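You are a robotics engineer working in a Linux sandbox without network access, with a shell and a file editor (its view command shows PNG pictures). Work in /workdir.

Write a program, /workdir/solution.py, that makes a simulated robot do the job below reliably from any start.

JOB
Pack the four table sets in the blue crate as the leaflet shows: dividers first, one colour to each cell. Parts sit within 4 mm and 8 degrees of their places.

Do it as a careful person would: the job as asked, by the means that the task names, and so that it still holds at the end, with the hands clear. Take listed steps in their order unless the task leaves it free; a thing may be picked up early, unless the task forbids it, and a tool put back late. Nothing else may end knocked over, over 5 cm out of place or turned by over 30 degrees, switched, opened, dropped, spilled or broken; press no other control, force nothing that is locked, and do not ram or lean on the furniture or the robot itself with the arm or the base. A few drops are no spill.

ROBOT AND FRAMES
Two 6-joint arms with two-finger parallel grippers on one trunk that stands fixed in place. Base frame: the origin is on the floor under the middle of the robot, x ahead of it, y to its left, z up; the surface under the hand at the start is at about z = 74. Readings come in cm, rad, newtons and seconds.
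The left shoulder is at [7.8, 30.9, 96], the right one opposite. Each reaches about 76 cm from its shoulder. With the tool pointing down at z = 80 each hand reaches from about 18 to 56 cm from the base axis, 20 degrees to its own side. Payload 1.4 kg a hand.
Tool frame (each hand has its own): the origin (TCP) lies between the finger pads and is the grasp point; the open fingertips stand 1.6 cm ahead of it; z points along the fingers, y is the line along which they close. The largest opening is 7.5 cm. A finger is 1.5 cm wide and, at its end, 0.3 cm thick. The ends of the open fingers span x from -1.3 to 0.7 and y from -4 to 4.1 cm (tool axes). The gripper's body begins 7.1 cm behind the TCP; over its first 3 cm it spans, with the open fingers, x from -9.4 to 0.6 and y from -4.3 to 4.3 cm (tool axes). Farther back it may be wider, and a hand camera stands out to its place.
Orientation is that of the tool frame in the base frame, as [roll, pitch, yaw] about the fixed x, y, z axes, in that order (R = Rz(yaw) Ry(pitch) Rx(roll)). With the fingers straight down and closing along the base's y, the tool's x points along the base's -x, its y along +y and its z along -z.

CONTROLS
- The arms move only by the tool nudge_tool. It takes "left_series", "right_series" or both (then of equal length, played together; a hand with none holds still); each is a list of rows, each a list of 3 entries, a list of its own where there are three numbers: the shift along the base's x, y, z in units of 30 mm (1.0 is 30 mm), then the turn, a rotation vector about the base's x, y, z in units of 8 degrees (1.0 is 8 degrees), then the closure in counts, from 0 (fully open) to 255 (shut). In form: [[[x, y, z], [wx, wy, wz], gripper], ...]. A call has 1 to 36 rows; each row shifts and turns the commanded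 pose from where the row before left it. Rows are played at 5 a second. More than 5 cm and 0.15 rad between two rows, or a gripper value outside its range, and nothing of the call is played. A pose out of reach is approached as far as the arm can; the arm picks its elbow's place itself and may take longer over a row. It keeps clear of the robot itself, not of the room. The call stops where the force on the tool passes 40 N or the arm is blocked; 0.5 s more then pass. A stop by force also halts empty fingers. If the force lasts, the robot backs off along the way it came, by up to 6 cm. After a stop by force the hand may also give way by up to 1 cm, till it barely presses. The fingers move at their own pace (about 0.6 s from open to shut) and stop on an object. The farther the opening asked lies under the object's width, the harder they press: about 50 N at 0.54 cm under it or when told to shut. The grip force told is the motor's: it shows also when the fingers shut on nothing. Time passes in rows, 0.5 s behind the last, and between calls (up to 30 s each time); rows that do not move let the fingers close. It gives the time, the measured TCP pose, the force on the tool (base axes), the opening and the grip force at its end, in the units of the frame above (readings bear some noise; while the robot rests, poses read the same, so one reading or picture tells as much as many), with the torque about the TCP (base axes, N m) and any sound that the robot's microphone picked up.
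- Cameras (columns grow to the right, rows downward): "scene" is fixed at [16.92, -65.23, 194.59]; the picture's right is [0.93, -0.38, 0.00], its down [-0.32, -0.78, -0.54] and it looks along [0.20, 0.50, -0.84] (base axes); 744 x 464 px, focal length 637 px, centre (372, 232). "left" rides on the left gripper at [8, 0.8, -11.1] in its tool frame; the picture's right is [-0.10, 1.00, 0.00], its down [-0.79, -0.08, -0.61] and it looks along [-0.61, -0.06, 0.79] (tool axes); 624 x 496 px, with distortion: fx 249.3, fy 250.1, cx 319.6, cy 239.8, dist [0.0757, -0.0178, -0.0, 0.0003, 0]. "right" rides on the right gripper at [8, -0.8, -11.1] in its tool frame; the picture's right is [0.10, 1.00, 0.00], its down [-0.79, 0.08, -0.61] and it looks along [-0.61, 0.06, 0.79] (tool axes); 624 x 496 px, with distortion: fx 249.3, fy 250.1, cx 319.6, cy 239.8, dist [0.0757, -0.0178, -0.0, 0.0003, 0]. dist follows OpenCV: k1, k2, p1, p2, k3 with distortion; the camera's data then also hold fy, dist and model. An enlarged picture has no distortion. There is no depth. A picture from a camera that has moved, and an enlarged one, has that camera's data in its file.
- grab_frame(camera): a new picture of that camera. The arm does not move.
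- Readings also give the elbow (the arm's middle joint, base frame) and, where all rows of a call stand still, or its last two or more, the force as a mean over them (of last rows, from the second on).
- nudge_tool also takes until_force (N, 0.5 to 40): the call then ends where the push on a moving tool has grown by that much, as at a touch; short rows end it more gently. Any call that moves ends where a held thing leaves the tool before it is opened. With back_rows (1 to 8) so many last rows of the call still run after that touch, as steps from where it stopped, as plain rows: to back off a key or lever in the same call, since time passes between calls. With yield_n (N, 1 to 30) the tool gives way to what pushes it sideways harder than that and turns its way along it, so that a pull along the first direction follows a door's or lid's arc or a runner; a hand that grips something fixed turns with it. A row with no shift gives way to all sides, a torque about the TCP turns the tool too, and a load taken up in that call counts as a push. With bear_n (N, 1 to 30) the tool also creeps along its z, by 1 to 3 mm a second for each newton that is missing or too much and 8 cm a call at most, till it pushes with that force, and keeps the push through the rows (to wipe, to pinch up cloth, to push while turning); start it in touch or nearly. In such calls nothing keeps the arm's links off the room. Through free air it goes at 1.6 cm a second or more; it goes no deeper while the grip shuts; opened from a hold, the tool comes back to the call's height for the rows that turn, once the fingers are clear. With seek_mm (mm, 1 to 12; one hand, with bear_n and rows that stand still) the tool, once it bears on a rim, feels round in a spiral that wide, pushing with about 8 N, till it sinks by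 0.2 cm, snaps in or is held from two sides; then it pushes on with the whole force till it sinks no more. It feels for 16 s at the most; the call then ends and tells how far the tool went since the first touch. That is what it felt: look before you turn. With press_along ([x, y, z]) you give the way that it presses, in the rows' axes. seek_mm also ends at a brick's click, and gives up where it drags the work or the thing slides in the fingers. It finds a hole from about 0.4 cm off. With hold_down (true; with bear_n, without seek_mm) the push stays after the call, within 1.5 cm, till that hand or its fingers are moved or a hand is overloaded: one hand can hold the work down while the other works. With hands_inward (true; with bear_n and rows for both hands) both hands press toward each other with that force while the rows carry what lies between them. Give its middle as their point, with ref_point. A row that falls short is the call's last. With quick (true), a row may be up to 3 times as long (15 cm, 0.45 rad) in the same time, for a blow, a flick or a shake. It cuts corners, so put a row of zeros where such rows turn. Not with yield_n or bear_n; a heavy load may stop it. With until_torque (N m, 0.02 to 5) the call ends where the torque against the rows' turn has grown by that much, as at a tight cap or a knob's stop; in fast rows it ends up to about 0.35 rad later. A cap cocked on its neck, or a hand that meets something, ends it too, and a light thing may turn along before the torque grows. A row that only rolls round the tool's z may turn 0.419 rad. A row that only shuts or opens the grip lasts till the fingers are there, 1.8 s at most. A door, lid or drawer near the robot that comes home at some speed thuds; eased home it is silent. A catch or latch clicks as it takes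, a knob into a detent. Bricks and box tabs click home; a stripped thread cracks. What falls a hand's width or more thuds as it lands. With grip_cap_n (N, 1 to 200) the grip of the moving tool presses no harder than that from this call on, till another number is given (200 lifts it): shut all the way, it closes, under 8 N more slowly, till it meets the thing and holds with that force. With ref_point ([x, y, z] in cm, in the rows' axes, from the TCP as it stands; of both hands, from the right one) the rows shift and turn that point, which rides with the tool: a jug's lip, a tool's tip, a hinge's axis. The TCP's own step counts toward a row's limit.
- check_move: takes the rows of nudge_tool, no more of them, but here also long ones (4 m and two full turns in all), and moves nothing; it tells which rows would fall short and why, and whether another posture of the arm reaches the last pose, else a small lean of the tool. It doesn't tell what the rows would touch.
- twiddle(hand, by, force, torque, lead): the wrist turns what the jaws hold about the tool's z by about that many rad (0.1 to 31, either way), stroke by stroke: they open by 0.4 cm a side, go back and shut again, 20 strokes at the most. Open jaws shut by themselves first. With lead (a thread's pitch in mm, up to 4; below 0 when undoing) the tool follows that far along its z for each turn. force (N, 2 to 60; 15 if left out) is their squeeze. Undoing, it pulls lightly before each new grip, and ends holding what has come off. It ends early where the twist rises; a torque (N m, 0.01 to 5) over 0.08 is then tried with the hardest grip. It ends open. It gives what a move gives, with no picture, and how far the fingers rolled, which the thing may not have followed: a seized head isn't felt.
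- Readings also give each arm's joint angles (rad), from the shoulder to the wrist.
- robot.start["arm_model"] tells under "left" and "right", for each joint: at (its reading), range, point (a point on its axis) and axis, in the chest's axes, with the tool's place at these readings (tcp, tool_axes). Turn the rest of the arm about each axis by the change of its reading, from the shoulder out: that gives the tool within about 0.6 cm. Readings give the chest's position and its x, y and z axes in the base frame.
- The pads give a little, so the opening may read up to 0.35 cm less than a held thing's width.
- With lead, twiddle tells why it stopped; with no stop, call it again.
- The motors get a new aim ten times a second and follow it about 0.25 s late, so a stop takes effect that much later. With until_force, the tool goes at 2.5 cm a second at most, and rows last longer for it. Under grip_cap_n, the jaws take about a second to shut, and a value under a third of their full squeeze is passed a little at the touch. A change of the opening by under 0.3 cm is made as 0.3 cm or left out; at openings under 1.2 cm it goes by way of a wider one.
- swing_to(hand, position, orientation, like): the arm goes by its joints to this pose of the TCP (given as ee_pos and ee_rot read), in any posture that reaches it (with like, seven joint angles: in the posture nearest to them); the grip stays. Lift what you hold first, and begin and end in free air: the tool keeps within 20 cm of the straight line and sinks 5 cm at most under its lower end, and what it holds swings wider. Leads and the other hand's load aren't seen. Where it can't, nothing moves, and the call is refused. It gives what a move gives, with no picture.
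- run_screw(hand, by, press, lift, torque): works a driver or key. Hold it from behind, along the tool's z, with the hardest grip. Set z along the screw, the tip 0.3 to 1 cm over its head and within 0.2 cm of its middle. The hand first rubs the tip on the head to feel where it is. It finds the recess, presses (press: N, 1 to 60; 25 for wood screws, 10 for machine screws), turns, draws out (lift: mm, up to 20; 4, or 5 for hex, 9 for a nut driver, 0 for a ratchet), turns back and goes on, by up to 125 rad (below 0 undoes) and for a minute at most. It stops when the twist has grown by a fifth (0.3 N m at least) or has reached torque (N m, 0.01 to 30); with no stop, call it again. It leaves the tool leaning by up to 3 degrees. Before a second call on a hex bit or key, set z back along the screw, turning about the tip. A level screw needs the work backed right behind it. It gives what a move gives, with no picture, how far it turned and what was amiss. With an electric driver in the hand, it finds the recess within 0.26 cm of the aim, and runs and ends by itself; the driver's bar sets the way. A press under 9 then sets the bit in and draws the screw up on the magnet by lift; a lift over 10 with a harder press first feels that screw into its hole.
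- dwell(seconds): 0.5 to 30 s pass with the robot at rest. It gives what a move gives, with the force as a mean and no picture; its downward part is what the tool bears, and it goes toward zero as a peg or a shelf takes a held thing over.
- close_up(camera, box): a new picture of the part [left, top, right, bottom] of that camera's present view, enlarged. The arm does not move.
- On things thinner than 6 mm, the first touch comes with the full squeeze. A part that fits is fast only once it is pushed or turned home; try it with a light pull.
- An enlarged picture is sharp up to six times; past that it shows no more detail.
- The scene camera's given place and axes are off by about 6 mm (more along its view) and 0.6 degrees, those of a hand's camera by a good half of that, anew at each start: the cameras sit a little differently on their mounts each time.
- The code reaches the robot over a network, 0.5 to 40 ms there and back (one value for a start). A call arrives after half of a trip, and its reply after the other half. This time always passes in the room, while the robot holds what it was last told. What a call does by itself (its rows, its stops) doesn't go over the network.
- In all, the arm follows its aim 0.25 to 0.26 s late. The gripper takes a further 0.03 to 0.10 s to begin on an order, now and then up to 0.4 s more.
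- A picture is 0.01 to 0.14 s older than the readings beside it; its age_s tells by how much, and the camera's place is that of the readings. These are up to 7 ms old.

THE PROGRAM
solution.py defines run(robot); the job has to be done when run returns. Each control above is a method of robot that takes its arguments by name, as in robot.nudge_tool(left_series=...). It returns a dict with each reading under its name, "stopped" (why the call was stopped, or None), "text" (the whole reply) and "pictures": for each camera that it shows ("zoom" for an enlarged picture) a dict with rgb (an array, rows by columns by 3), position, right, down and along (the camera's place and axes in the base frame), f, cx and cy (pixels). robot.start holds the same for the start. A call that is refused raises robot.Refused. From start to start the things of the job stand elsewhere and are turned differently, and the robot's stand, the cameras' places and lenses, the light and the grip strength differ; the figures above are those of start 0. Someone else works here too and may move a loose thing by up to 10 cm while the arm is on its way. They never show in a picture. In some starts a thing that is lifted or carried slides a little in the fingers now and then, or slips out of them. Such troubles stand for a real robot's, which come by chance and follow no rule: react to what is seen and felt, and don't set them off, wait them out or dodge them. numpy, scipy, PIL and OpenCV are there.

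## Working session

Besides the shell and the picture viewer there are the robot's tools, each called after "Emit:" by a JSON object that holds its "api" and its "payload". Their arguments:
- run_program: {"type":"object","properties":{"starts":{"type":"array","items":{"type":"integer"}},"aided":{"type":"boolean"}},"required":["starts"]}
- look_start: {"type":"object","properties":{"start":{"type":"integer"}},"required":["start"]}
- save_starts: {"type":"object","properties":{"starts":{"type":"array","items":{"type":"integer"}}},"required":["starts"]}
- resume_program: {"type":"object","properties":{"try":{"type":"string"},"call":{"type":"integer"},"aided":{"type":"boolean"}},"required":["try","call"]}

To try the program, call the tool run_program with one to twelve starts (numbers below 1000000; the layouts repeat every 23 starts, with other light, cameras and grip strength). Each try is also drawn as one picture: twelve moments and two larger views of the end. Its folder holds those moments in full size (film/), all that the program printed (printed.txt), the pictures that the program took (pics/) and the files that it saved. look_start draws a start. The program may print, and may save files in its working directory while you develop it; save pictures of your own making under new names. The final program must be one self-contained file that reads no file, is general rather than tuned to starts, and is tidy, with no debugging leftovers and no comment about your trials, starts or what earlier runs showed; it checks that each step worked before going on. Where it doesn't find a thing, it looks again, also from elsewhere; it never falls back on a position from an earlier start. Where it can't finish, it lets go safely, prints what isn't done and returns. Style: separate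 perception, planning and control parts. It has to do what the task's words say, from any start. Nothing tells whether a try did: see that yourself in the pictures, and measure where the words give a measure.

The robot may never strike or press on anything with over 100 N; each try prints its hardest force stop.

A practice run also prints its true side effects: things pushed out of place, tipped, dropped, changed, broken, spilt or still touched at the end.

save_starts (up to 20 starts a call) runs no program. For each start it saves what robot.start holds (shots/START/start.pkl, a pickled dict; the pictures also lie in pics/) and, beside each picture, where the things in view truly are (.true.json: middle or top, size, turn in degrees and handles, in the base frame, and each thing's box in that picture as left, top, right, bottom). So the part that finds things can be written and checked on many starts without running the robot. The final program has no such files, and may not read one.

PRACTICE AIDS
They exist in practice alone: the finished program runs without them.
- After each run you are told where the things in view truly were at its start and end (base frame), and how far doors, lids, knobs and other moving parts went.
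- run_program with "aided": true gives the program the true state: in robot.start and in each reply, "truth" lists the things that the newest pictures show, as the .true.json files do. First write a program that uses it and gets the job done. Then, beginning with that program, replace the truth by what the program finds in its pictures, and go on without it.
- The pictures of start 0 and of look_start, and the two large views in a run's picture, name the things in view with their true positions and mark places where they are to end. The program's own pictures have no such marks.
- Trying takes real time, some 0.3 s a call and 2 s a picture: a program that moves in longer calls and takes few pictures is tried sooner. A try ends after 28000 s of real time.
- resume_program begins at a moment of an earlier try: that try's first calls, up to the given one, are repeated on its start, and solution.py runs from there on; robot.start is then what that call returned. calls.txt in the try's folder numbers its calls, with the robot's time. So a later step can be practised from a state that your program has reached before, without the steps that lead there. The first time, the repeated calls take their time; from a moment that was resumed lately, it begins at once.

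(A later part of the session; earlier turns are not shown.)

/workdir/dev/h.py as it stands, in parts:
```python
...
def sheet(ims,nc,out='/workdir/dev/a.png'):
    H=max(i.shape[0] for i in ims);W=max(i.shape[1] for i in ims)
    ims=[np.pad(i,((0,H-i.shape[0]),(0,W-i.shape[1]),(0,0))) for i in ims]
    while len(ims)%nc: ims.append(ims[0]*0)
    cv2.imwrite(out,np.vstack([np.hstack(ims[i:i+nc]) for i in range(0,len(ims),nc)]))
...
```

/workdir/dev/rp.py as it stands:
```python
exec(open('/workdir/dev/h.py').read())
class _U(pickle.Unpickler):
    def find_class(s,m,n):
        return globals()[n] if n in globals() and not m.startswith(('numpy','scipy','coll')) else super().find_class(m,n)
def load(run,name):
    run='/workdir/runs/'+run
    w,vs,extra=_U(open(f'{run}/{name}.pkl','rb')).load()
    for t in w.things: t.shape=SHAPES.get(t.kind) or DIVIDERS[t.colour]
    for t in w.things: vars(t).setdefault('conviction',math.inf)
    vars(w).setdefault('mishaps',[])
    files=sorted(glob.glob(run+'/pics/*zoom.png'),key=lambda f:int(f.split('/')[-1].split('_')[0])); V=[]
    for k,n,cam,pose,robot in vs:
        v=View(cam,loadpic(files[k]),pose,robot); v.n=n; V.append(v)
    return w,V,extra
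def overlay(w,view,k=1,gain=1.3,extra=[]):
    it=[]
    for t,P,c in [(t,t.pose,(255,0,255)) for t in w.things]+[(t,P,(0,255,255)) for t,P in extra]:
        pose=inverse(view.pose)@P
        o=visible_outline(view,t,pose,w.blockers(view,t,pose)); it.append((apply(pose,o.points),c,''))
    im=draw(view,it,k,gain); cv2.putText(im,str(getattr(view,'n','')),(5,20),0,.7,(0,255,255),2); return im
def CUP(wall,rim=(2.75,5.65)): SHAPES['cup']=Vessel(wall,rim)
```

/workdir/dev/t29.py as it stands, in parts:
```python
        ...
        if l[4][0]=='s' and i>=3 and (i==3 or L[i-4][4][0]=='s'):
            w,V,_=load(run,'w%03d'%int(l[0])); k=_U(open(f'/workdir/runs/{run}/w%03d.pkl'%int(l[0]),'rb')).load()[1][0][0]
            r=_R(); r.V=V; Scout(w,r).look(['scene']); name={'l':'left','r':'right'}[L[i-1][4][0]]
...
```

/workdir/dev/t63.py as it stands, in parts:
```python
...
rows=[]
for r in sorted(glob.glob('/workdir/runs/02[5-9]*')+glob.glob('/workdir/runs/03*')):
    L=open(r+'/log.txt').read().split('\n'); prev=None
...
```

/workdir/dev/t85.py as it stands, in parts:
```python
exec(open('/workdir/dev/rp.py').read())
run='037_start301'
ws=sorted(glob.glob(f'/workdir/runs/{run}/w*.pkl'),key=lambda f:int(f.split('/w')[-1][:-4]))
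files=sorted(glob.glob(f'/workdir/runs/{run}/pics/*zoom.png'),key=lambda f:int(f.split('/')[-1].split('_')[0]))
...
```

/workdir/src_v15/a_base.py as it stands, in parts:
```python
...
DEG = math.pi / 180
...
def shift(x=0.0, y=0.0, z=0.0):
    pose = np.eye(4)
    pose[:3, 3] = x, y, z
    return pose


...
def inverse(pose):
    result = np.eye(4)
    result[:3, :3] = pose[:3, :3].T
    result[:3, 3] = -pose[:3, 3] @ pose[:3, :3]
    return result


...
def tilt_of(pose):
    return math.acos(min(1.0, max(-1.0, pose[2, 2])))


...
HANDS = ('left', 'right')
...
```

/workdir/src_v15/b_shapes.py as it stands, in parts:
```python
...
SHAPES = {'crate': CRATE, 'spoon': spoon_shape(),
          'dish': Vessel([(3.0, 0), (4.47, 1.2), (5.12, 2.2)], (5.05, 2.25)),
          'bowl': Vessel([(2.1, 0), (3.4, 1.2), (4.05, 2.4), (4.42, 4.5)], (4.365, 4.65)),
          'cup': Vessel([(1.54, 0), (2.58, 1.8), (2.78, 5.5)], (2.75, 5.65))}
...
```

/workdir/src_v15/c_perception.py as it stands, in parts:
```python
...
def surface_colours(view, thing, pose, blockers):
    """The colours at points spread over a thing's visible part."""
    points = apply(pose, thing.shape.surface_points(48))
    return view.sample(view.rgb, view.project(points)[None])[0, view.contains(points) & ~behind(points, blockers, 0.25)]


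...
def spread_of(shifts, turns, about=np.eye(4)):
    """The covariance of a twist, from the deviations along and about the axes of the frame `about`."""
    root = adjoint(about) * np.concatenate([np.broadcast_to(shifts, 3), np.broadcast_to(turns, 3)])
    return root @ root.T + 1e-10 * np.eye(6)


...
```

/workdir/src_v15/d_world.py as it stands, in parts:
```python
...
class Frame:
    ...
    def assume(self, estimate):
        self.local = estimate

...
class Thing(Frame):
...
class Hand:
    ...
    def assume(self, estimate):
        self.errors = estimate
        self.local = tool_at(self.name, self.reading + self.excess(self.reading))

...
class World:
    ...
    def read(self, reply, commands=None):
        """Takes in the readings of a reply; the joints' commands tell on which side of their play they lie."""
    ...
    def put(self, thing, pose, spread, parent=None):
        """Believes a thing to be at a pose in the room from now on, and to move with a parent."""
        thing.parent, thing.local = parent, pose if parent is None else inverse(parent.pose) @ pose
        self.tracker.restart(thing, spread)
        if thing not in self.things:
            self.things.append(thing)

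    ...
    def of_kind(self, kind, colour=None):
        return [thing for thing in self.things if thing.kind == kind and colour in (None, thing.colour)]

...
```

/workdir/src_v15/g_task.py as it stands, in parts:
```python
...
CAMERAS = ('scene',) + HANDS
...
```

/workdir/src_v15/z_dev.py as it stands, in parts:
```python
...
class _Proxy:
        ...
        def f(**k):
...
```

View /workdir/dev/a.png

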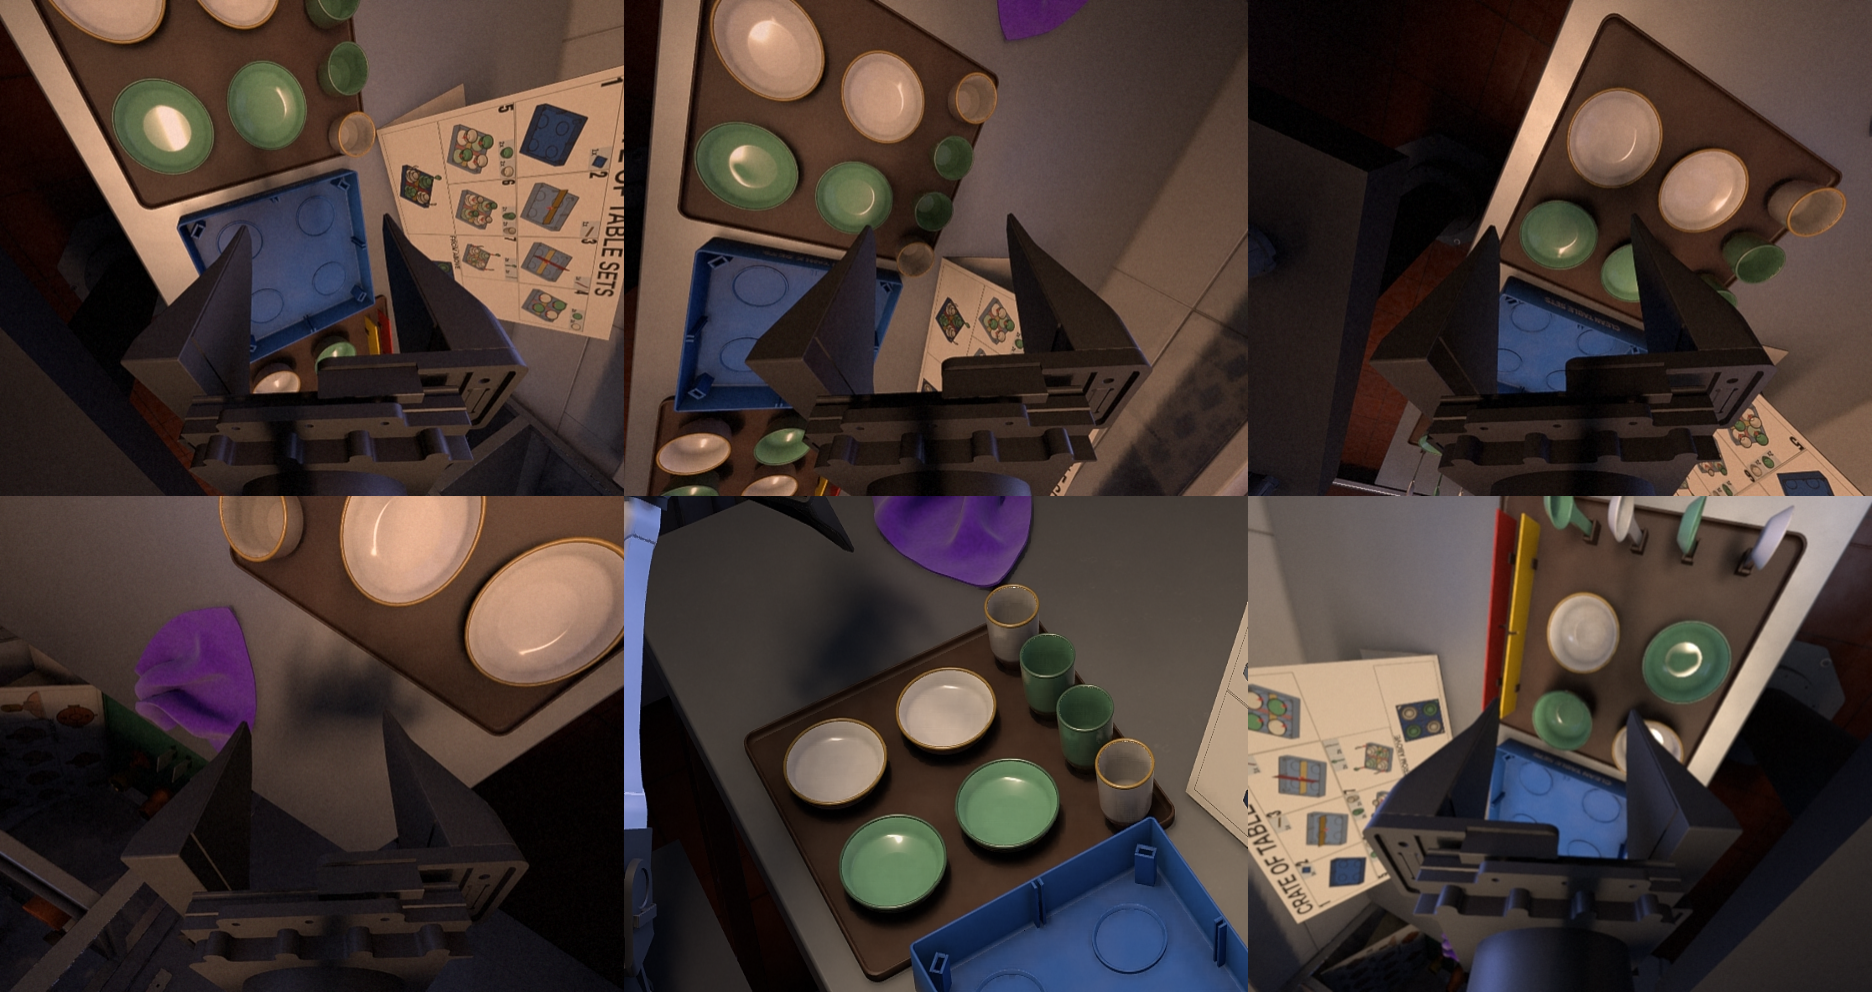

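```bash
cd /workdir; sed -n 1,42p src/c_perception.py; sed -n 106,199p src/c_perception.py; sed -n 446,530p src/d_world.py
```

```text
# ======================================================================================================
# PERCEPTION
# ======================================================================================================

RANDOM = np.random.default_rng(1)
PROFILE_STEP = 0.5


def colour_share(rgb, colour):
    """How surely pixels have a colour, from 0 to 1."""
    red, green, blue = np.moveaxis(rgb + 10, -1, 0)
    if colour == 'green':
        return np.minimum(ramp(red / green, 0.93, 0.84), ramp(blue / green, 1.15, 1.04))
    if colour == 'blue':
        return np.minimum.reduce([ramp(red / blue, 0.72, 0.6), ramp(red / green, 0.9, 0.82),
                                  ramp(green / blue, 0.9, 0.8)])
    if colour == 'yellow':
        return np.minimum.reduce([ramp(blue / green, 0.7, 0.55), ramp(green / red, 0.58, 0.68),
                                  ramp(green / red, 1.1, 1.0)])
    if colour == 'red':
        return np.minimum(ramp(green / red, 0.6, 0.48), ramp(blue / red, 0.7, 0.55))
    grey = np.minimum.reduce([ramp(red / green, 1.24, 1.14), ramp(red / green, 0.8, 0.88),
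                              ramp(blue / green, 0.7, 0.8)])
    if colour == 'white':
        return np.minimum.reduce([grey, ramp(blue / green, 1.45, 1.3), ramp(green, 35, 55)])
    return ramp(green, 130, 100)


def blurred(image, width):
    return cv2.GaussianBlur(image, (0, 0), width)


def brightness(rgb):
    return rgb.mean(axis=-1) + 25


def ochre(rgb):
    return (rgb[..., 1] - rgb[..., 2]) / brightness(rgb)



class Profiles:
    """The colours along the normals of an outline's points, and what they tell of edges; scale is in pixels per cm."""

    def __init__(self, view, pixels, across, scale, offsets):
        places = pixels[:, None] + offsets[:, None] * across[:, None]
        along = (across[:, ::-1] * (-1, 1) * np.maximum(0.16 * scale, 1.2)[:, None])[:, None]
        rgb = sum(view.sample(view.rgb, places + k * along) for k in np.linspace(-1, 1, 5)) / 5
        self.offsets, self.bead = offsets, BEAD_RADIUS * scale
        self.rgb = gaussian_filter1d(rgb, 1.0, axis=1)
        self.slope = gaussian_filter1d(rgb, 1.4, axis=1, order=1) / PROFILE_STEP / brightness(rgb)[..., None]

    def beside(self, values, distance):
        steps = np.rint(np.reshape(distance, (-1, 1)) / PROFILE_STEP).astype(int)
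        return np.take_along_axis(values, np.clip(np.arange(len(self.offsets)) + steps, 0, len(self.offsets) - 1), 1)

    def sides(self, colour):
        """How surely a colour lies just inside and just outside of each offset."""
        share = colour_share(self.rgb, colour)
        return self.beside(share, -2), self.beside(share, 2.5)

    def edges(self, thing, looks):
        """Gives, per offset, how well an edge of a thing there fits, and that edge's exact offset."""
        tests = {BORDER: self.border, SHADE: self.step_into_shade, GLAZE: self.glazed_edge,
                 BEAD: self.painted_bead if thing.painted else self.plain_bead}
        strength, match = sum((looks == look)[:, None] * np.array(tests[look](thing.colour)) for look in set(looks))
        before, after = self.beside(strength, -PROFILE_STEP), self.beside(strength, PROFILE_STEP)
        peaks = (strength > before) & (strength > after)
        fractions = peaks * (after - before) / np.maximum(4 * strength - 2 * (before + after), 1e-9)
        return peaks * match * strength / (strength + 0.04), self.offsets + PROFILE_STEP * fractions

    def border(self, colour):
        inside, outside = self.sides(colour)
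        match = inside * (1 - (0.45 if colour == 'dark' else 1.0) * outside)
        if colour in DIVIDERS:
            # Over the crate, a divider's glossy side turns so bluish that only the crate's own blue tells its end.
            inside, outside = self.sides('blue')
            match = np.maximum(match, 0.8 * outside * (1 - inside))
        return np.linalg.norm(self.slope, axis=2), match

    def step_into_shade(self, colour):
        return np.maximum(-self.slope.sum(axis=2) / 1.7 - 0.06, 0), np.maximum(*self.sides(colour))

    def glazed_edge(self, colour):
        """Glaze mirrors its surroundings, so any clear edge may be the one."""
        inside, outside = self.sides(colour)
        return np.maximum(np.linalg.norm(self.slope, axis=2) - 0.035, 0), 0.65 + 0.35 * (inside - 0.6 * outside)

    def painted_bead(self, _colour):
        tint = ochre(self.rgb)
        core = sum(self.beside(tint, k * self.bead) for k in np.linspace(-1, 1, 7)) / 7
        flanks = self.beside(tint, -self.bead - 2), self.beside(tint, self.bead + 2)
        return np.maximum(core - sum(flanks) / 2, 0), ramp(core - np.maximum(*flanks), 0.01, 0.06)

    def plain_bead(self, colour):
        """Two edges that run on side by side, next to the vessel's smooth inside, which may lie in deep shade."""
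        contrast = np.linalg.norm(gaussian_filter1d(self.slope, 0.8, axis=0), axis=2)
        both = np.sqrt(self.beside(contrast, -self.bead) * self.beside(contrast, self.bead))
        unrest = (self.beside(contrast, -2 * self.bead - 2) + self.beside(contrast, -3 * self.bead - 3)) / 2
        glaze = np.maximum(colour_share(self.rgb, colour), 0.6 * ramp(brightness(self.rgb), 50, 40))
        return np.maximum(both - unrest - 0.05, 0), self.beside(glaze, -self.bead - 2)


def vote(evidence, offsets, jacobian, spread, tolerance):
    """The twist, among random ones, that puts the most outline points near fitting edges."""
    root, best = np.linalg.cholesky(spread), np.zeros((1, 6))
    for width in (1.2, 0.5, 0.25):
        reach = max(1.0, tolerance * width) / PROFILE_STEP
        near = gaussian_filter1d(maximum_filter1d(evidence, int(2 * reach) | 1, axis=1), reach / 2, axis=1)
        trials = np.concatenate([best, np.resize(best, (500, 6)) + width * RANDOM.standard_normal((500, 6))])
        places = np.rint((trials @ root.T @ jacobian.T - offsets[0]) / PROFILE_STEP).astype(int)
        scores = near[np.arange(len(near)), np.clip(places, 0, len(offsets) - 1)].mean(axis=1)
        best = trials[np.argsort(0.004 * (trials ** 2).sum(axis=1) - scores)[:10]]
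    return root @ best[0]


# A fitted pose in the camera's axes. The edges alone ask for the twist that solves information @ twist = pull.
# Of count visible points the share quality lies on edges; surprise is the squared deviation from the expected pose.
Sighting = namedtuple('Sighting', 'pose information pull quality count surprise')


def visible_outline(view, thing, pose, blockers):
    outline = thing.outline(inverse(pose)[:3, 3])
    points = apply(pose, outline.points)
    shown = view.contains(points)
    shown[shown] = ~behind(points[shown], blockers, 0.25)
    return part_of(outline, shown)


def surface_colours(view, thing, pose, blockers):
    """The colours at points spread over a thing's visible part."""
    points = apply(pose, thing.shape.surface_points(48))
    return view.sample(view.rgb, view.project(points)[None])[0, view.contains(points) & ~behind(points, blockers, 0.25)]

                break
        self.tracker.restore(best[1])
        return best[2]

    def miscoloured(self, views, thing):
        """Whether pictures show, in a thing's place, its like from a set of the other colour."""
        colours = []
        for view in views:
            pose = inverse(view.pose) @ thing.pose
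            colours.extend(surface_colours(view, thing, pose, self.blockers(view, thing, pose)))
        if len(colours) < 30:
            return False
        green = colour_share(np.array(colours), 'green').mean()
        return green < 0.05 if thing.colour == 'green' else green > 0.3

    def candidates(self, view, thing):
        """Poses in the room at which a picture may show a thing standing, apart from the other known things."""
        known = [(other.pose, other.shape) for other in self.things if other not in (thing, self.crate)]
        hidden = view.mask_of(np.concatenate([view.robot, triangles_from(view.pose, known)]))
        search = ColourSearch(view, thing, 1.15 * (view.pose[2, 3] - TRAY_Z - 4), hidden)
        spread = resting_spread(np.eye(4), 0.5, SPIN_DOUBT[thing.kind], 0.1, 0.02)
        for pose in search.standing(view.pose, TRAY_Z, STANDING_YAWS[thing.kind]):
            sighting = fit_outline(view, thing, pose, spread, self.blockers(view, thing, pose))
            if sighting and sighting.quality > self.GOOD:
                yield stood_at(TRAY_Z, view.pose @ sighting.pose, view.pose[:3, 3])

    def support(self, views, thing, pose, freedom, spread):
        """How well several pictures agree that a thing is near a pose, and the pose that they agree on.

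        That one may differ from the given pose by freedom, and what each picture shows by spread."""
        information, pull, votes = np.linalg.inv(freedom), np.zeros(6), []
        for view in views:
            sighting = self.fit(view, thing, inverse(view.pose) @ pose, spread)
            if sighting is None:
                continue
            shown = sighting.count / len(thing.outline(inverse(sighting.pose)[:3, 3]).points)
            colours = surface_colours(view, thing, sighting.pose, self.blockers(view, thing, sighting.pose))
            filled = colour_share(colours, thing.colour).mean() if len(colours) else 0.5
            votes.append(shown * max(-0.3, min(sighting.quality - 0.015 * sighting.surprise, filled + 0.2) - 0.5))
            if votes[-1] > 0:
                weight = np.linalg.solve(np.eye(6) + sighting.information @ spread, sighting.information)
                information += weight
                pull += weight @ twist_between(pose, view.pose @ sighting.pose)
        return sum(votes) - 0.7 * max(votes + [0]), pose @ from_twist(np.linalg.solve(information, pull))

    def standing_finds(self, views, kind, colour):
        thing = Thing(kind, colour)
        for pose in apart(np.array([pose for view in views for pose in self.candidates(view, thing)]), 0.7, 20):
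            support, pose = self.support(views, thing, pose, resting_spread(pose, 1.0, SPIN_DOUBT[kind]),
                                         resting_spread(pose, 0.35, SPIN_DOUBT[kind], 0.25, 0.025))
            yield Find(support, kind, colour, pose, False)

    def fallen_finds(self, views, kind, colour, centre, standing):
        """A cup that seems to stand, or to lie one way round, may be just the other way round."""
        thing = Thing(kind, colour)
        poses = list(LooseSearch(views, thing, self.things, centre).candidates(ATTITUDES[kind]))
        if kind == 'cup':
            poses += [pose @ REVERSALS[kind] for pose in poses + [find.pose for find in standing]]
        for pose in poses:
            thing.local = pose
            for size in (0.3, 0.15, 0.15):
                spread = loose_spread(thing.shape, size)
                support, pose = self.support(views, thing, pose, 9 * spread, spread)
            aloft = ramp(apply(pose, thing.shape.corners)[:, 2].min() - TRAY_Z, 0.5, 1.5)
            doubt = 0.15 + 0.2 * aloft * (self.carrier_at(pose[:3, 3]) is not self.crate)
            yield Find(support - doubt, kind, colour, pose, True)

    def discover(self, views, wanted, centre=None):
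        """Adds missing parts that several pictures show standing on a tray, or else lying anyhow near a centre."""
        finds = []
        for kind, colour in self.missing(wanted):
            finds += (standing := list(self.standing_finds(views, kind, colour)))
            if centre is not None:
                finds += self.fallen_finds(views, kind, colour, centre, standing)
        for support, kind, colour, pose, fallen in sorted(finds, key=lambda find: -find.support):
            thing, clash = Thing(kind, colour), mistakable if fallen else overlap
            if (support > 0.2 and self.missing(wanted)[kind, colour] and math.dist(pose[:3, 3], self.crate.middle) < 68
                    and not any(clash(thing, pose, other) for other in self.things)):
                spread = (loose_spread(thing.shape, 0.25) if fallen
                          else resting_spread(pose, 0.4, SPIN_DOUBT[kind], 0.05, TIP_DOUBT[kind]))
                self.put(thing, pose, spread, self.carrier_at(pose[:3, 3]))
                thing.conviction = 2.0 if fallen and not thing.round else math.inf

    def reconsider(self, view, thing):
        """Weighs whether a part that has fallen is really the other way round, if a picture can tell."""
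```

```bash
cd /workdir; cat > dev/t86.py <<'E'
exec(open('/workdir/dev/rp.py').read())
D={}
runs={r.split('start')[1]:r for r in sorted(glob.glob('/workdir/runs/02[5-9]*')+glob.glob('/workdir/runs/0[34]*')) if glob.glob(r+'/d*.pkl') and len(glob.glob(r+'/w*.pkl'))>40}
for run in sorted(runs.values())[int(sys.argv[1])::2]:
    run=run.split('/')[-1]
    num=lambda f:int(f.split('/')[-1][1:-4])
    ws=sorted(map(num,glob.glob(f'/workdir/runs/{run}/w*.pkl'))); ds=sorted(map(num,glob.glob(f'/workdir/runs/{run}/d*.pkl')))
    first=max(d for d in ds if d<ds[0]+35)
    W=_U(open(f'/workdir/runs/{run}/w%03d.pkl'%min(n for n in ws if n>first),'rb')).load()[0]
    if '364' in run:
        for x in (34.7,47.2): W.put(Thing('dish','white'),shift(x,54.2,74.4),spread_of(0,0))
    w,V,_=load(run,'d%03d'%ds[0]); S={c:dict(white=[],green=[],blue=[],calib=[]) for c in CAMERAS}
    for n in ws:
        if n>ds[0]: break
        o,U,_=load(run,'w%03d'%n); v=U[0]; c=v.camera
        if c in HANDS: H=W.hands[c]; H.reading=o.hands[c].reading; H.assume(H.errors)
        v.pose=W.cameras[c].pose
        for t in W.things:
            if t.kind in('dish','bowl','crate'):
                t.shape=SHAPES[t.kind]; p=inverse(v.pose)@t.pose; S[c][t.colour].extend(surface_colours(v,t,p,v.robot))
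        S[c]['calib'].append(cv2.resize(v.rgb,None,fx=1/6,fy=1/6,interpolation=cv2.INTER_AREA).astype(np.uint8))
    for c in CAMERAS:
        S[c]['start']=cv2.resize(cv2.imread(f'/workdir/runs/{run}/pics/000_{c}.png')[:,:,::-1],None,fx=1/6,fy=1/6,interpolation=cv2.INTER_AREA)
        D[run,c]=S[c]
pickle.dump(D,open(f'/tmp/t86_{sys.argv[1]}.pkl','wb'))
E
python3 dev/t86.py 0 & python3 dev/t86.py 1; wait; cat > dev/t87.py <<'E'
exec(open('/workdir/dev/h.py').read())
D={**pickle.load(open('/tmp/t86_0.pkl','rb')),**pickle.load(open('/tmp/t86_1.pkl','rb'))}
def chroma(c): c=np.array(c,float).reshape(-1,3)+10; return np.log(c[:,[0,2]]/c[:,[1]])
def med(c):
    c=np.array(c); c=c[c.max(1)<250] if (c.max(1)<250).sum()>10 else c
    return np.append(np.median(chroma(c),0),np.log(np.median(c[:,1])+10))
K=[k for k in D if min(len(D[k][c]) for c in ('white','green','blue'))>30]
M={c:np.array([med(D[k][c]) for k in K]) for c in ('white','green','blue')}
if __name__=='__main__':
  print(len(K))
  for cam in CAMERAS:
    m=np.array([k[1]==cam for k in K])
    for c in M: print(cam,c,np.exp(np.percentile(M[c][m],[0,5,50,95,100],axis=0)).T.round(2).tolist())
  print(np.corrcoef(np.hstack([M[c] for c in M]).T).round(2))
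  for i in np.argsort(-M['white'][:,0])[:6]: print(K[i],*[np.exp(M[c][i]) for c in M])
  for i in np.argsort(M['white'][:,0])[:3]: print(K[i],*[np.exp(M[c][i]) for c in M])
E
python3 dev/t87.py
```

```text
252
scene white [[0.98, 1.03, 1.07, 1.14, 1.21], [0.88, 0.89, 0.96, 1.02, 1.05], [111.38, 120.35, 173.94, 210.87, 219.97]]
scene green [[0.71, 0.72, 0.75, 0.8, 0.83], [0.75, 0.77, 0.82, 0.88, 0.91], [86.3, 111.47, 148.29, 176.34, 190.3]]
scene blue [[0.61, 0.64, 0.67, 0.71, 0.78], [1.49, 1.54, 1.65, 1.74, 1.83], [63.75, 69.23, 95.82, 122.68, 141.16]]
left white [[0.99, 1.02, 1.07, 1.11, 1.28], [0.84, 0.91, 0.96, 1.01, 1.02], [116.14, 144.91, 180.76, 206.73, 220.72]]
left green [[0.7, 0.72, 0.76, 0.8, 0.91], [0.71, 0.79, 0.83, 0.88, 0.89], [102.36, 118.88, 150.56, 184.45, 199.15]]
left blue [[0.64, 0.65, 0.7, 0.74, 0.83], [1.44, 1.53, 1.63, 1.73, 1.78], [69.27, 75.09, 98.93, 119.1, 124.2]]
right white [[1.0, 1.02, 1.07, 1.12, 1.15], [0.86, 0.9, 0.97, 1.0, 1.04], [120.96, 136.48, 172.66, 195.37, 208.82]]
right green [[0.69, 0.71, 0.75, 0.79, 0.81], [0.75, 0.77, 0.83, 0.87, 0.91], [96.5, 105.13, 136.47, 164.03, 174.91]]
right blue [[0.59, 0.63, 0.68, 0.72, 0.74], [1.49, 1.54, 1.66, 1.74, 1.81], [68.58, 83.02, 108.34, 128.62, 136.75]]
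[[ 1.   -0.66 -0.1   0.93 -0.64 -0.02  0.64 -0.57 -0.1 ]
 [-0.66  1.   -0.11 -0.66  0.96 -0.09 -0.43  0.88 -0.01]
 [-0.1  -0.11  1.    0.08 -0.05  0.82 -0.03 -0.25  0.68]
 [ 0.93 -0.66  0.08  1.   -0.61  0.18  0.64 -0.65  0.07]
 [-0.64  0.96 -0.05 -0.61  1.   -0.06 -0.43  0.85  0.09]
 [-0.02 -0.09  0.82  0.18 -0.06  1.    0.03 -0.26  0.62]
 [ 0.64 -0.43 -0.03  0.64 -0.43  0.03  1.   -0.62 -0.04]
 [-0.57  0.88 -0.25 -0.65  0.85 -0.26 -0.62  1.   -0.22]
 [-0.1  -0.01  0.68  0.07  0.09  0.62 -0.04 -0.22  1.  ]]
('042_start364', 'left') [  1.28   0.84 138.88] [  0.91   0.71 109.26] [ 0.83  1.44 70.98]
('033_start241', 'scene') [  1.21   0.93 111.38] [  0.83   0.81 148.01] [  0.71   1.59 106.45]
('038_start305', 'scene') [  1.17   0.88 192.63] [  0.83   0.76 161.95] [  0.78   1.49 126.62]
('030_start227', 'scene') [  1.15   0.94 174.79] [  0.82   0.82 159.07] [  0.71   1.62 107.13]
('042_start364', 'right') [  1.15   0.87 127.47] [ 0.8   0.75 99.99] [ 0.74  1.5  85.74]
('030_start216', 'scene') [  1.14   0.92 157.37] [  0.8    0.8  129.69] [ 0.67  1.65 78.25]
('035_start281', 'scene') [  0.98   1.02 172.62] [  0.71   0.89 151.08] [  0.61   1.7  112.03]
('042_start357', 'left') [  0.99   0.97 171.11] [  0.7    0.83 147.56] [  0.65   1.63 100.96]
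('038_start316', 'right') [  1.     0.93 161.02] [  0.69   0.8  111.96] [  0.64   1.59 110.37]
```

```bash
cd /workdir; cat > dev/t88.py <<'E'
__name__='x'; exec(open('/workdir/dev/t87.py').read())
T=(M['white'][:,:2]-np.median(M['white'][:,:2],0)+M['green'][:,:2]-np.median(M['green'][:,:2],0))/2
def est(ims,q=50,r=0.25,it=2):
    P=[]
    for im in ims:
        p=im.reshape(-1,3).astype(float); b=p.min(1); P.append(p[(b>np.percentile(b,q))&(p.max(1)<250)])
    c=chroma(np.concatenate(P)); m=np.median(c,0)
    for _ in range(it): m=np.median(c[np.linalg.norm(c-m,axis=1)<r],0)
    return m
o=K.index(('042_start364','left'))
for name,f in (('start',lambda d:[d['start']]),('calib',lambda d:d['calib']+[d['start']])):
  for q,it in ((50,0),(50,2),(70,0),(70,2),(85,0),(85,2)):
    E=np.array([est(f(D[k]),q,.25,it) for k in K]); s=''
    for cam in CAMERAS:
        m=np.array([k[1]==cam for k in K]); R=(E-T)[m]; s+=' %s med %s sd %s max %s'%(cam[0],np.median(R,0),R.std(0).round(3).tolist(),abs(R-np.median(R,0)).max(0))
    print(name,q,it,s,(E-T)[o])
print(T.std(0).round(3).tolist(),T[o])
E
python3 dev/t88.py; grep -n "SETBACK" -B30 runs/042_start354/log.txt | grep -v "move\|grip" | cut -c1-220 | tail -12;  grep -n "SETBACK" -A200 runs/042_start354/log.txt | grep -v "move\|grip" | cut -c1-200 | head -40
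```

```text
start 50 0  s med [0.03 0.04] sd [0.018, 0.035] max [0.1  0.12] l med [0.04 0.01] sd [0.005, 0.01] max [0.03 0.03] r med [0.02 0.04] sd [0.019, 0.028] max [0.09 0.08] [0.04 0.  ]
start 50 2  s med [0.03 0.04] sd [0.017, 0.037] max [0.08 0.14] l med [0.04 0.01] sd [0.005, 0.01] max [0.03 0.03] r med [0.03 0.05] sd [0.021, 0.036] max [0.1  0.09] [ 0.05 -0.  ]
start 70 0  s med [0.04 0.02] sd [0.016, 0.037] max [0.08 0.14] l med [ 0.04 -0.  ] sd [0.006, 0.014] max [0.03 0.04] r med [0.03 0.01] sd [0.016, 0.027] max [0.06 0.09] [ 0.04 -0.01]
start 70 2  s med [0.04 0.02] sd [0.016, 0.038] max [0.09 0.15] l med [ 0.04 -0.  ] sd [0.006, 0.014] max [0.03 0.04] r med [0.03 0.01] sd [0.016, 0.029] max [0.07 0.09] [ 0.05 -0.01]
start 85 0  s med [ 0.04 -0.01] sd [0.016, 0.039] max [0.06 0.15] l med [ 0.04 -0.02] sd [0.01, 0.015] max [0.05 0.06] r med [ 0.04 -0.02] sd [0.013, 0.018] max [0.04 0.06] [ 0.05 -0.04]
start 85 2  s med [ 0.04 -0.01] sd [0.017, 0.041] max [0.06 0.16] l med [ 0.04 -0.02] sd [0.009, 0.016] max [0.03 0.07] r med [ 0.05 -0.02] sd [0.014, 0.018] max [0.04 0.06] [ 0.05 -0.04]
calib 50 0  s med [ 0.03 -0.  ] sd [0.011, 0.018] max [0.04 0.07] l med [0.04 0.  ] sd [0.007, 0.013] max [0.03 0.03] r med [0.03 0.02] sd [0.016, 0.024] max [0.07 0.08] [0.04 0.  ]
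calib 50 2  s med [ 0.04 -0.  ] sd [0.01, 0.018] max [0.04 0.07] l med [ 0.04 -0.01] sd [0.006, 0.013] max [0.03 0.04] r med [0.04 0.02] sd [0.015, 0.027] max [0.07 0.09] [ 0.05 -0.02]
calib 70 0  s med [ 0.04 -0.02] sd [0.01, 0.016] max [0.04 0.05] l med [ 0.04 -0.02] sd [0.008, 0.012] max [0.03 0.04] r med [ 0.03 -0.  ] sd [0.015, 0.022] max [0.07 0.09] [ 0.04 -0.02]
calib 70 2  s med [ 0.04 -0.01] sd [0.01, 0.017] max [0.04 0.06] l med [ 0.04 -0.02] sd [0.007, 0.012] max [0.03 0.04] r med [ 0.04 -0.  ] sd [0.014, 0.022] max [0.06 0.09] [ 0.05 -0.03]
calib 85 0  s med [ 0.06 -0.04] sd [0.013, 0.018] max [0.06 0.04] l med [ 0.05 -0.05] sd [0.013, 0.014] max [0.04 0.03] r med [ 0.05 -0.02] sd [0.014, 0.015] max [0.04 0.06] [ 0.06 -0.04]
calib 85 2  s med [ 0.06 -0.04] sd [0.013, 0.018] max [0.06 0.05] l med [ 0.05 -0.04] sd [0.013, 0.013] max [0.04 0.04] r med [ 0.05 -0.02] sd [0.014, 0.016] max [0.04 0.06] [ 0.06 -0.05]
[0.033, 0.037] [ 0.18 -0.15]
618- 691 1121.0 look True  l:57/61,72/72 r:48/48,60/61 | d [-0.5  0.1  0.2 -0.2 -0.1 -0. ]  
619- 691 1121.0 PLACED wcup11 [-0.6  0.1  0.3] tilt 0.1 misfit 0.17 stag [0. 0.] 
621- 692 1127.9 PICK wbow5 left cost 0.0 [36.94 18.24 74.91] off -0.7 tilt 15 lean -14 elbow 1.62
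623- 695 1133.0 look True  l:85/99,63/63 | d [-0.4 -0.2  0.   0.   0.   0. ]  
625- 697 1135.7 look True  l:79/91,55/59 | d [ 0.  -0.3  0.   0.  -0.   0. ]  
631- 702 1145.1 PUT wbow5 [34.63 49.11 74.4 ] cost 0.0 elbow 1.58
634- 705 1153.2 look True  l:58/64,51/54 | d [-1.6  2.1 -1.2  1.  -0.4  0. ]  
636- 709 1156.3 look True  s:0/0,25/25 l:43/44,51/54 r:0/0,64/64 | d [ 0.2 -0.  -0.2  0.1  0.   0. ]  
642- 716 1165.2 look True  l:51/54,65/65 r:0/0,72/72 | d [ 0.3  0.3 -0.  -0.  -0.   0. ]  
643- 716 1165.2 PLACED wbow5 [ 0.4  0.3 -0. ] tilt 0.2 misfit 0.13 stag [0. 0.] 
644: 716 1165.2 SETBACK no white dish is within reach
644: 716 1165.2 SETBACK no white dish is within reach
647- 721 1175.2 PICK wbow5 left cost 0.0 [34.69 49.15 74.4 ] off -0.7 tilt 15 lean -14 elbow 1.58
649- 724 1178.2 look True  l:48/50,63/63 | d [ 0.  -0.  -0.  -0.1 -0.1  0. ]  
651- 726 1180.9 look True  l:43/44,52/59 | d [-0.1 -0.  -0.  -0.1 -0.   0. ]  
657- 731 1189.8 PUT wbow5 [-6.47  6.47  0.9 ] cost 0.0 elbow 1.67
659- 733 1194.2 look True  l:93/96,53/56 | d [ 1.3  2.  -1.1  0.9 -0.6  0.6]  
661- 737 1197.2 look True  s:75/75,44/44 l:90/97,52/55 r:98/103,61/62 | d [-0.5  0.2  0.4 -0.1  0.2 -0.1]  
667- 744 1206.1 look True  l:98/102,65/65 r:95/104,69/72 | d [-0.1  0.7 -0.2  0.  -0.4 -0. ]  
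668- 744 1206.1 PLACED wbow5 [-0.1  0.1 -0.2] tilt 0.4 misfit 0.09 stag [-1.9 -0.1] 
670- 745 1208.7 PICK wcup11 left cost 0.0 [47.23 35.64 74.39] off -0.5 tilt 12 lean -0 elbow 1.72
672- 748 1213.3 look True  l:49/50,72/72 | d [0.3 0.1 0.  0.  0.  0. ]  
674- 750 1215.8 look True  l:29/33,67/72 | d [ 0.1 -0.1  0.  -0.  -0.   0. ]  
680- 755 1224.9 PUT wcup11 [-6.47  6.47  1.7 ] cost 0.0 elbow 2.11
682- 757 1228.7 look True  l:108/119,111/139 | d [-0.   1.1  0.8  1.1 -0.1  0.3]  
684- 761 1231.8 look True  s:114/114,47/47 l:81/83,94/113 r:107/109,0/0 | d [-0.3 -0.4 -0.2 -0.3  0.3 -0.1]  
690- 768 1241.6 look True  l:95/106,68/72 r:112/115,49/54 | d [ 0.1 -0.7 -0.1  0.2 -0.6 -0. ]  
691- 768 1241.6 PLACED wcup11 [-0.6 -0.5 -0.1] tilt 0.6 misfit 0.23 stag [-0.1  0.1] 
693- 772 1245.3 look None  s:121/121 l:133/146 r:150/158
697- 774 1255.3 FINAL ydiv:0.14/1 rdiv:0.15/1 gdis:0.16/1 wdis:0.15/1 wdis:0.54/2 gdis:0.64/1 gbow:0.27/2 wbow:0.31/1 wbow:0.14/2 gbow:0.36/1 gcup:0.17/1 wcup:0.30/1 wcup:0.25/2 gcup:0.76/1 gspo:0.25/
```

```bash
cd /workdir; grep -n "PLACED wdis\|FINAL" runs/042_start354/log.txt | cut -c1-330; grep -n "look_over" -B3 -A3 runs/042_start354/log.txt | grep -v move| cut -c1-200 | head; grep -n "^def misfit" -A22 src/*.py; sed -n 441,478p src/g_task.py; grep -h "FINAL ydiv" runs/042*/log.txt | cut -c18-330
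```

```text
174: 206  319.9 PLACED wdis4 [-0.5 -0.   0. ] tilt 0.1 misfit 0.13 stag [0. 0.] 
200: 233  363.3 PLACED wdis7 [-2.  -0.2 -0.2] tilt 0.0 misfit 0.50 stag [0. 0.] 
593: 664 1075.4 FINAL look_over moved wcup0:0.2 gcup6:0.3 wspo9:0.4 wcup11:0.2 gspo13:0.1 wspo14:0.2 gspo15:0.5 gcup17:0.4
694: 772 1245.3 FINAL look_over moved wcup0:0.2 gcup6:0.4 wspo9:0.1 wcup11:0.2 gspo13:0.4 wspo14:0.3 gspo15:0.1 gcup17:0.5
697: 774 1255.3 FINAL ydiv:0.14/1 rdiv:0.15/1 gdis:0.16/1 wdis:0.15/1 wdis:0.54/2 gdis:0.64/1 gbow:0.27/2 wbow:0.31/1 wbow:0.14/2 gbow:0.36/1 gcup:0.17/1 wcup:0.30/1 wcup:0.25/2 gcup:0.76/1 gspo:0.25/1 wspo:0.30/1 wspo:0.24/1 gspo:0.28/1
592- 664 1075.4 look None  s:89/89 l:128/129 r:118/128
595- 665 1079.3 PICK wcup11 left cost 0.4 [37.04 17.98 75.73] off -0.5 tilt 12 lean 0 elbow 2.11
--
691- 768 1241.6 PLACED wcup11 [-0.6 -0.5 -0.1] tilt 0.6 misfit 0.23 stag [-0.1  0.1] 
693- 772 1245.3 look None  s:121/121 l:133/146 r:150/158
697- 774 1255.3 FINAL ydiv:0.14/1 rdiv:0.15/1 gdis:0.16/1 wdis:0.15/1 wdis:0.54/2 gdis:0.64/1 gbow:0.27/2 wbow:0.31/1 wbow:0.14/2 gbow:0.36/1 gcup:0.17/1 wcup:0.30/1 wcup:0.25/2 gcup:0.76/1 gspo:0.25/
src/e_planning.py:61:def misfit(thing, pose):
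src/e_planning.py-62-    """How far a thing is off a pose, as a share of what the job allows."""
src/e_planning.py-63-    offset = inverse(pose) @ thing.pose
src/e_planning.py-64-    distance = np.linalg.norm(apply(offset, thing.shape.middle) - thing.shape.middle)
src/e_planning.py-65-    angle = min(angle_between(offset, spin) for spin in symmetries(thing))
src/e_planning.py-66-    return max(distance / ALLOWED_DISTANCE, (tilt_of(offset) if thing.round else angle) / ALLOWED_ANGLE)
src/e_planning.py-67-
src/e_planning.py-68-
src/e_planning.py-69-# ------------------------------------------------------------------------------------------------------
src/e_planning.py-70-# Grasps
src/e_planning.py-71-# ------------------------------------------------------------------------------------------------------
src/e_planning.py-72-
src/e_planning.py-73-# The tool's pose in a part's axes as the fingers close and once they have squared the part; from how far they come;
src/e_planning.py-74-# the gap that they come and leave with; how much less than the best the grasp is liked for taking the part and for
src/e_planning.py-75-# setting it down; how the part stands in its place when it is let go; from which of its sides the fingers come; and
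src/e_planning.py-76-# whether their tips touch what it lies on.
src/e_planning.py-77-Grasp = namedtuple('Grasp', 'closing holding standoff entry_gap exit_gap take_cost set_cost release side flat',
src/e_planning.py-78-                   defaults=[np.eye(4), Z, False])
src/e_planning.py-79-FLIPS = np.eye(4), turn('z', math.pi)
src/e_planning.py-80-
src/e_planning.py-81-
src/e_planning.py-82-def degrees(*values):
src/e_planning.py-83-    return np.array(values) * DEG
    def open_places(self):
        """The empty places for a part in hand, or else of the first step that has any.

        If the upper divider is home, so is the lower."""
        held = [thing.kind for thing in self.world.loads]
        steps = self.steps[2:] if self.occupant(self.places[1]) else self.steps
        steps = sorted(steps, key=lambda step: step[0].kind not in held)
        return next(filter(None, ([place for place in step if not self.occupant(place)] for step in steps)), [])

    def unpacked(self, kind, colour=None):
        packed = [self.occupant(place) for place in self.places]
        return [thing for thing in self.world.of_kind(kind, colour) if thing not in packed]

    def choose(self, places):
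        """The next errand toward filling some places, or None."""
        kind, errands = places[0].kind, []
        for colour in dict.fromkeys(place.colour for place in places):
            errands += share_out(self.world, self.unpacked(kind, colour),
                                 [place for place in places if place.colour == colour],
                                 self.rests_for(kind), self.free_spots())
        return most_urgent([errand for errand in errands if errand.route.take])

    def free_spots(self):
        """The spots on the trays from which a dish or a bowl has gone."""
        spots = [spot for kind, spot in self.handler.vacated if kind in ('dish', 'bowl')]
        return unoccupied(spots, self.world.things, 10)

    def rests_for(self, kind):
        """The free places where a thing of some kind can stand for a while."""
        places = unoccupied([place for place in self.places if place.kind == kind], self.world.of_kind(kind), 4)
        if kind == 'spoon':
            return [Frame(place.local @ flip, place.parent) for place in places for flip in FLIPS]
        return {'divider': [], 'dish': self.free_spots()}.get(kind, self.free_spots() + places)

    @contextlib.contextmanager
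    def venturing(self, hold):
        """Remembers a hold that ends in a setback, so that others are preferred from then on."""
        try:
 ydiv:0.13/1 rdiv:0.16/1 gdis:0.42/1 wdis:0.36/2 wdis:0.19/1 gdis:0.18/1 gbow:0.65/1 wbow:0.36/1 wbow:0.08/1 gbow:0.31/1 gcup:0.39/1 wcup:0.32/2 wcup:0.55/1 gcup:0.47/1 gspo:0.63/1 wspo:0.51/1 wspo:0.16/1 gspo:0.44/1
 ydiv:0.10/1 rdiv:0.13/1 gdis:0.33/2 wdis:0.33/1 wdis:0.23/2 gdis:0.20/1 gbow:0.54/1 wbow:0.23/1 wbow:0.25/1 gbow:0.31/1 gcup:0.66/1 wcup:0.27/1 wcup:0.57/1 gcup:0.29/2 gspo:0.37/1 wspo:0.66/1 wspo:0.19/1 gspo:0.57/1
 ydiv:0.09/1 rdiv:0.08/1 gdis:0.34/1 wdis:0.20/1 wdis:0.35/1 gdis:0.24/1 gbow:0.09/2 wbow:0.12/1 wbow:0.32/2 gbow:0.51/1 gcup:0.15/2 wcup:0.35/1 wcup:0.56/1 gcup:0.60/1 gspo:0.26/1 wspo:0.35/1 wspo:0.30/1 gspo:0.49/1
 ydiv:0.08/1 rdiv:0.10/1 gdis:0.18/2 wdis:0.34/2 wdis:0.18/1 gdis:0.28/1 gbow:0.52/1 wbow:0.14/1 wbow:0.33/1 gbow:0.35/1 gcup:0.16/1 wcup:0.29/1 wcup:0.08/1 gcup:0.16/1 gspo:0.50/1 wspo:0.25/1 wspo:0.22/1 gspo:0.22/1
 ydiv:0.14/1 rdiv:0.15/1 gdis:0.16/1 wdis:0.15/1 wdis:0.54/2 gdis:0.64/1 gbow:0.27/2 wbow:0.31/1 wbow:0.14/2 gbow:0.36/1 gcup:0.17/1 wcup:0.30/1 wcup:0.25/2 gcup:0.76/1 gspo:0.25/1 wspo:0.30/1 wspo:0.24/1 gspo:0.28/1
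 ydiv:0.12/1 rdiv:0.16/1 gdis:0.29/1 wdis:0.06/1 wdis:0.38/1 gdis:0.42/1 gbow:0.13/1 wbow:0.35/1 wbow:0.48/1 gbow:0.35/1 gcup:0.55/1 wcup:0.44/2 wcup:0.70/1 gcup:0.78/2 gspo:0.14/1 wspo:0.35/1 wspo:0.24/1 gspo:0.32/1
 ydiv:0.14/2 rdiv:0.11/1 gdis:0.69/2 wdis:0.16/1 wdis:0.32/1 gdis:0.45/1 gbow:0.46/1 wbow:0.45/1 wbow:0.39/1 gbow:0.36/1 gcup:0.27/1 wcup:0.44/1 wcup:0.17/1 gcup:0.51/1 gspo:0.28/1 wspo:0.83/1 wspo:0.37/1 gspo:0.29/1
 ydiv:0.13/1 rdiv:0.23/1 gdis:0.36/1 wdis:0.13/1 wdis:0.62/1 gdis:0.69/1 gbow:0.23/1 wbow:0.27/1 wbow:0.28/1 gbow:0.39/2 gcup:0.73/2 wcup:0.31/2 wcup:0.11/1 gcup:0.68/1 gspo:0.29/1 wspo:0.29/1 wspo:0.41/1 gspo:0.22/1
 ydiv:0.13/1 rdiv:0.17/1 gdis:0.12/1 wdis:0.05/1 wdis:0.40/1 gdis:0.15/1 gbow:0.13/1 wbow:0.17/1 wbow:0.36/1 gbow:0.59/1 gcup:0.33/1 wcup:0.53/1 wcup:0.06/1 gcup:0.21/3 gspo:0.31/1 wspo:0.31/1 wspo:0.12/1 gspo:0.15/1
 ydiv:0.12/1 rdiv:0.18/1 gdis:0.35/1 wdis:0.27/2 wdis:0.18/1 gdis:0.12/1 gbow:0.38/1 wbow:0.44/1 wbow:0.44/1 gbow:0.24/1 gcup:0.33/1 wcup:0.58/1 wcup:0.23/1 gcup:0.17/1 gspo:0.59/1 wspo:0.33/1 wspo:0.42/1 gspo:0.39/1
 ydiv:0.39/1 rdiv:0.54/1 gdis:0.37/1 wdis:99.00/8 wdis:99.00/0 gdis:0.35/1 gbow:72.02/0 wbow:55.83/0 wbow:70.92/0 gbow:44.71/0 gcup:70.56/0 wcup:64.02/0 wcup:56.97/0 gcup:99.00/0 gspo:99.00/0 wspo:87.89/0 wspo:99.00/0 gspo:83.10/0
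 ydiv:0.20/1 rdiv:0.22/1 gdis:0.28/1 wdis:0.18/1 wdis:0.37/2 gdis:0.22/1 gbow:0.16/1 wbow:0.23/1 wbow:0.57/1 gbow:0.31/1 gcup:0.59/1 wcup:0.24/1 wcup:0.40/1 gcup:0.43/2 gspo:0.24/1 wspo:0.41/1 wspo:0.32/1 gspo:0.37/1
```

```bash
cd /workdir; cat > dev/t89.py <<'E'
exec(open('/workdir/dev/rp.py').read())
run='042_start354'; num=lambda f:int(f.split('/')[-1][1:-4]); last=None
for n in sorted(map(num,glob.glob(f'/workdir/runs/{run}/w*.pkl'))):
    if n<230: continue
    w=_U(open(f'/workdir/runs/{run}/w%03d.pkl'%n,'rb')).load()[0]
    for t in w.of_kind('dish','white'):
        if t.in_crate and not t.holder and t.local[1,3]>0:
            e=np.append((t.local[:3,3]-(-6.475,6.475,0))*10,tilt_of(t.local)/DEG); b=w.tracker.blocks[t]
            if last is None or abs(e-last).max()>.2: print(n,e,np.sqrt(np.diag(w.tracker.covariance[b,b]))[:3]*10); last=e
w,V,_=load(run,'w664'); w2=_U(open(f'/workdir/runs/{run}/ck664.pkl','rb')).load()[0].world
ims=[]
for v in V: v.pose=w2.cameras[v.camera].pose; ims.append(overlay(w2,v,1,1.3))
sheet(ims,3)
E
python3 dev/t89.py; grep -n "ALLOWED_DISTANCE" src/*.py | head -3
```

```text
233 [-0.  0.  4.  0.] [2.  2.  0.2]
237 [-2.01 -0.16  3.84  0.04] [0.24 0.26 0.17]
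318 [-1.8  -0.18  3.65  0.14] [0.11 0.11 0.12]
396 [-2.09 -0.37  3.58  0.17] [0.23 0.24 0.09]
439 [-2.12 -0.15  3.62  0.2 ] [0.17 0.17 0.09]
668 [-0.77 -1.23 -5.14  4.19] [0.36 0.3  0.96]
670 [-0.74 -1.1  -3.76  3.03] [0.35 0.28 0.89]
677 [-0.76 -0.84 -2.39  2.7 ] [0.32 0.27 0.8 ]
681 [-0.73 -0.89 -1.33  2.41] [0.31 0.26 0.67]
691 [-0.86 -0.9  -0.98  2.18] [0.29 0.22 0.59]
697 [-1.24 -0.54  0.25  1.87] [0.24 0.22 0.47]
705 [-1.42 -0.42  0.95  1.53] [0.21 0.21 0.4 ]
709 [-1.53 -0.67  2.26  0.52] [0.2  0.2  0.31]
737 [-1.72 -0.53  2.5   0.3 ] [0.19 0.19 0.29]
744 [-1.74 -0.34  2.83  0.36] [0.15 0.16 0.21]
748 [-1.93 -0.13  2.93  0.33] [0.22 0.27 0.16]
src/e_planning.py:18:ALLOWED_DISTANCE, ALLOWED_ANGLE = 0.4, 8 * DEG
src/e_planning.py:66:    return max(distance / ALLOWED_DISTANCE, (tilt_of(offset) if thing.round else angle) / ALLOWED_ANGLE)
```

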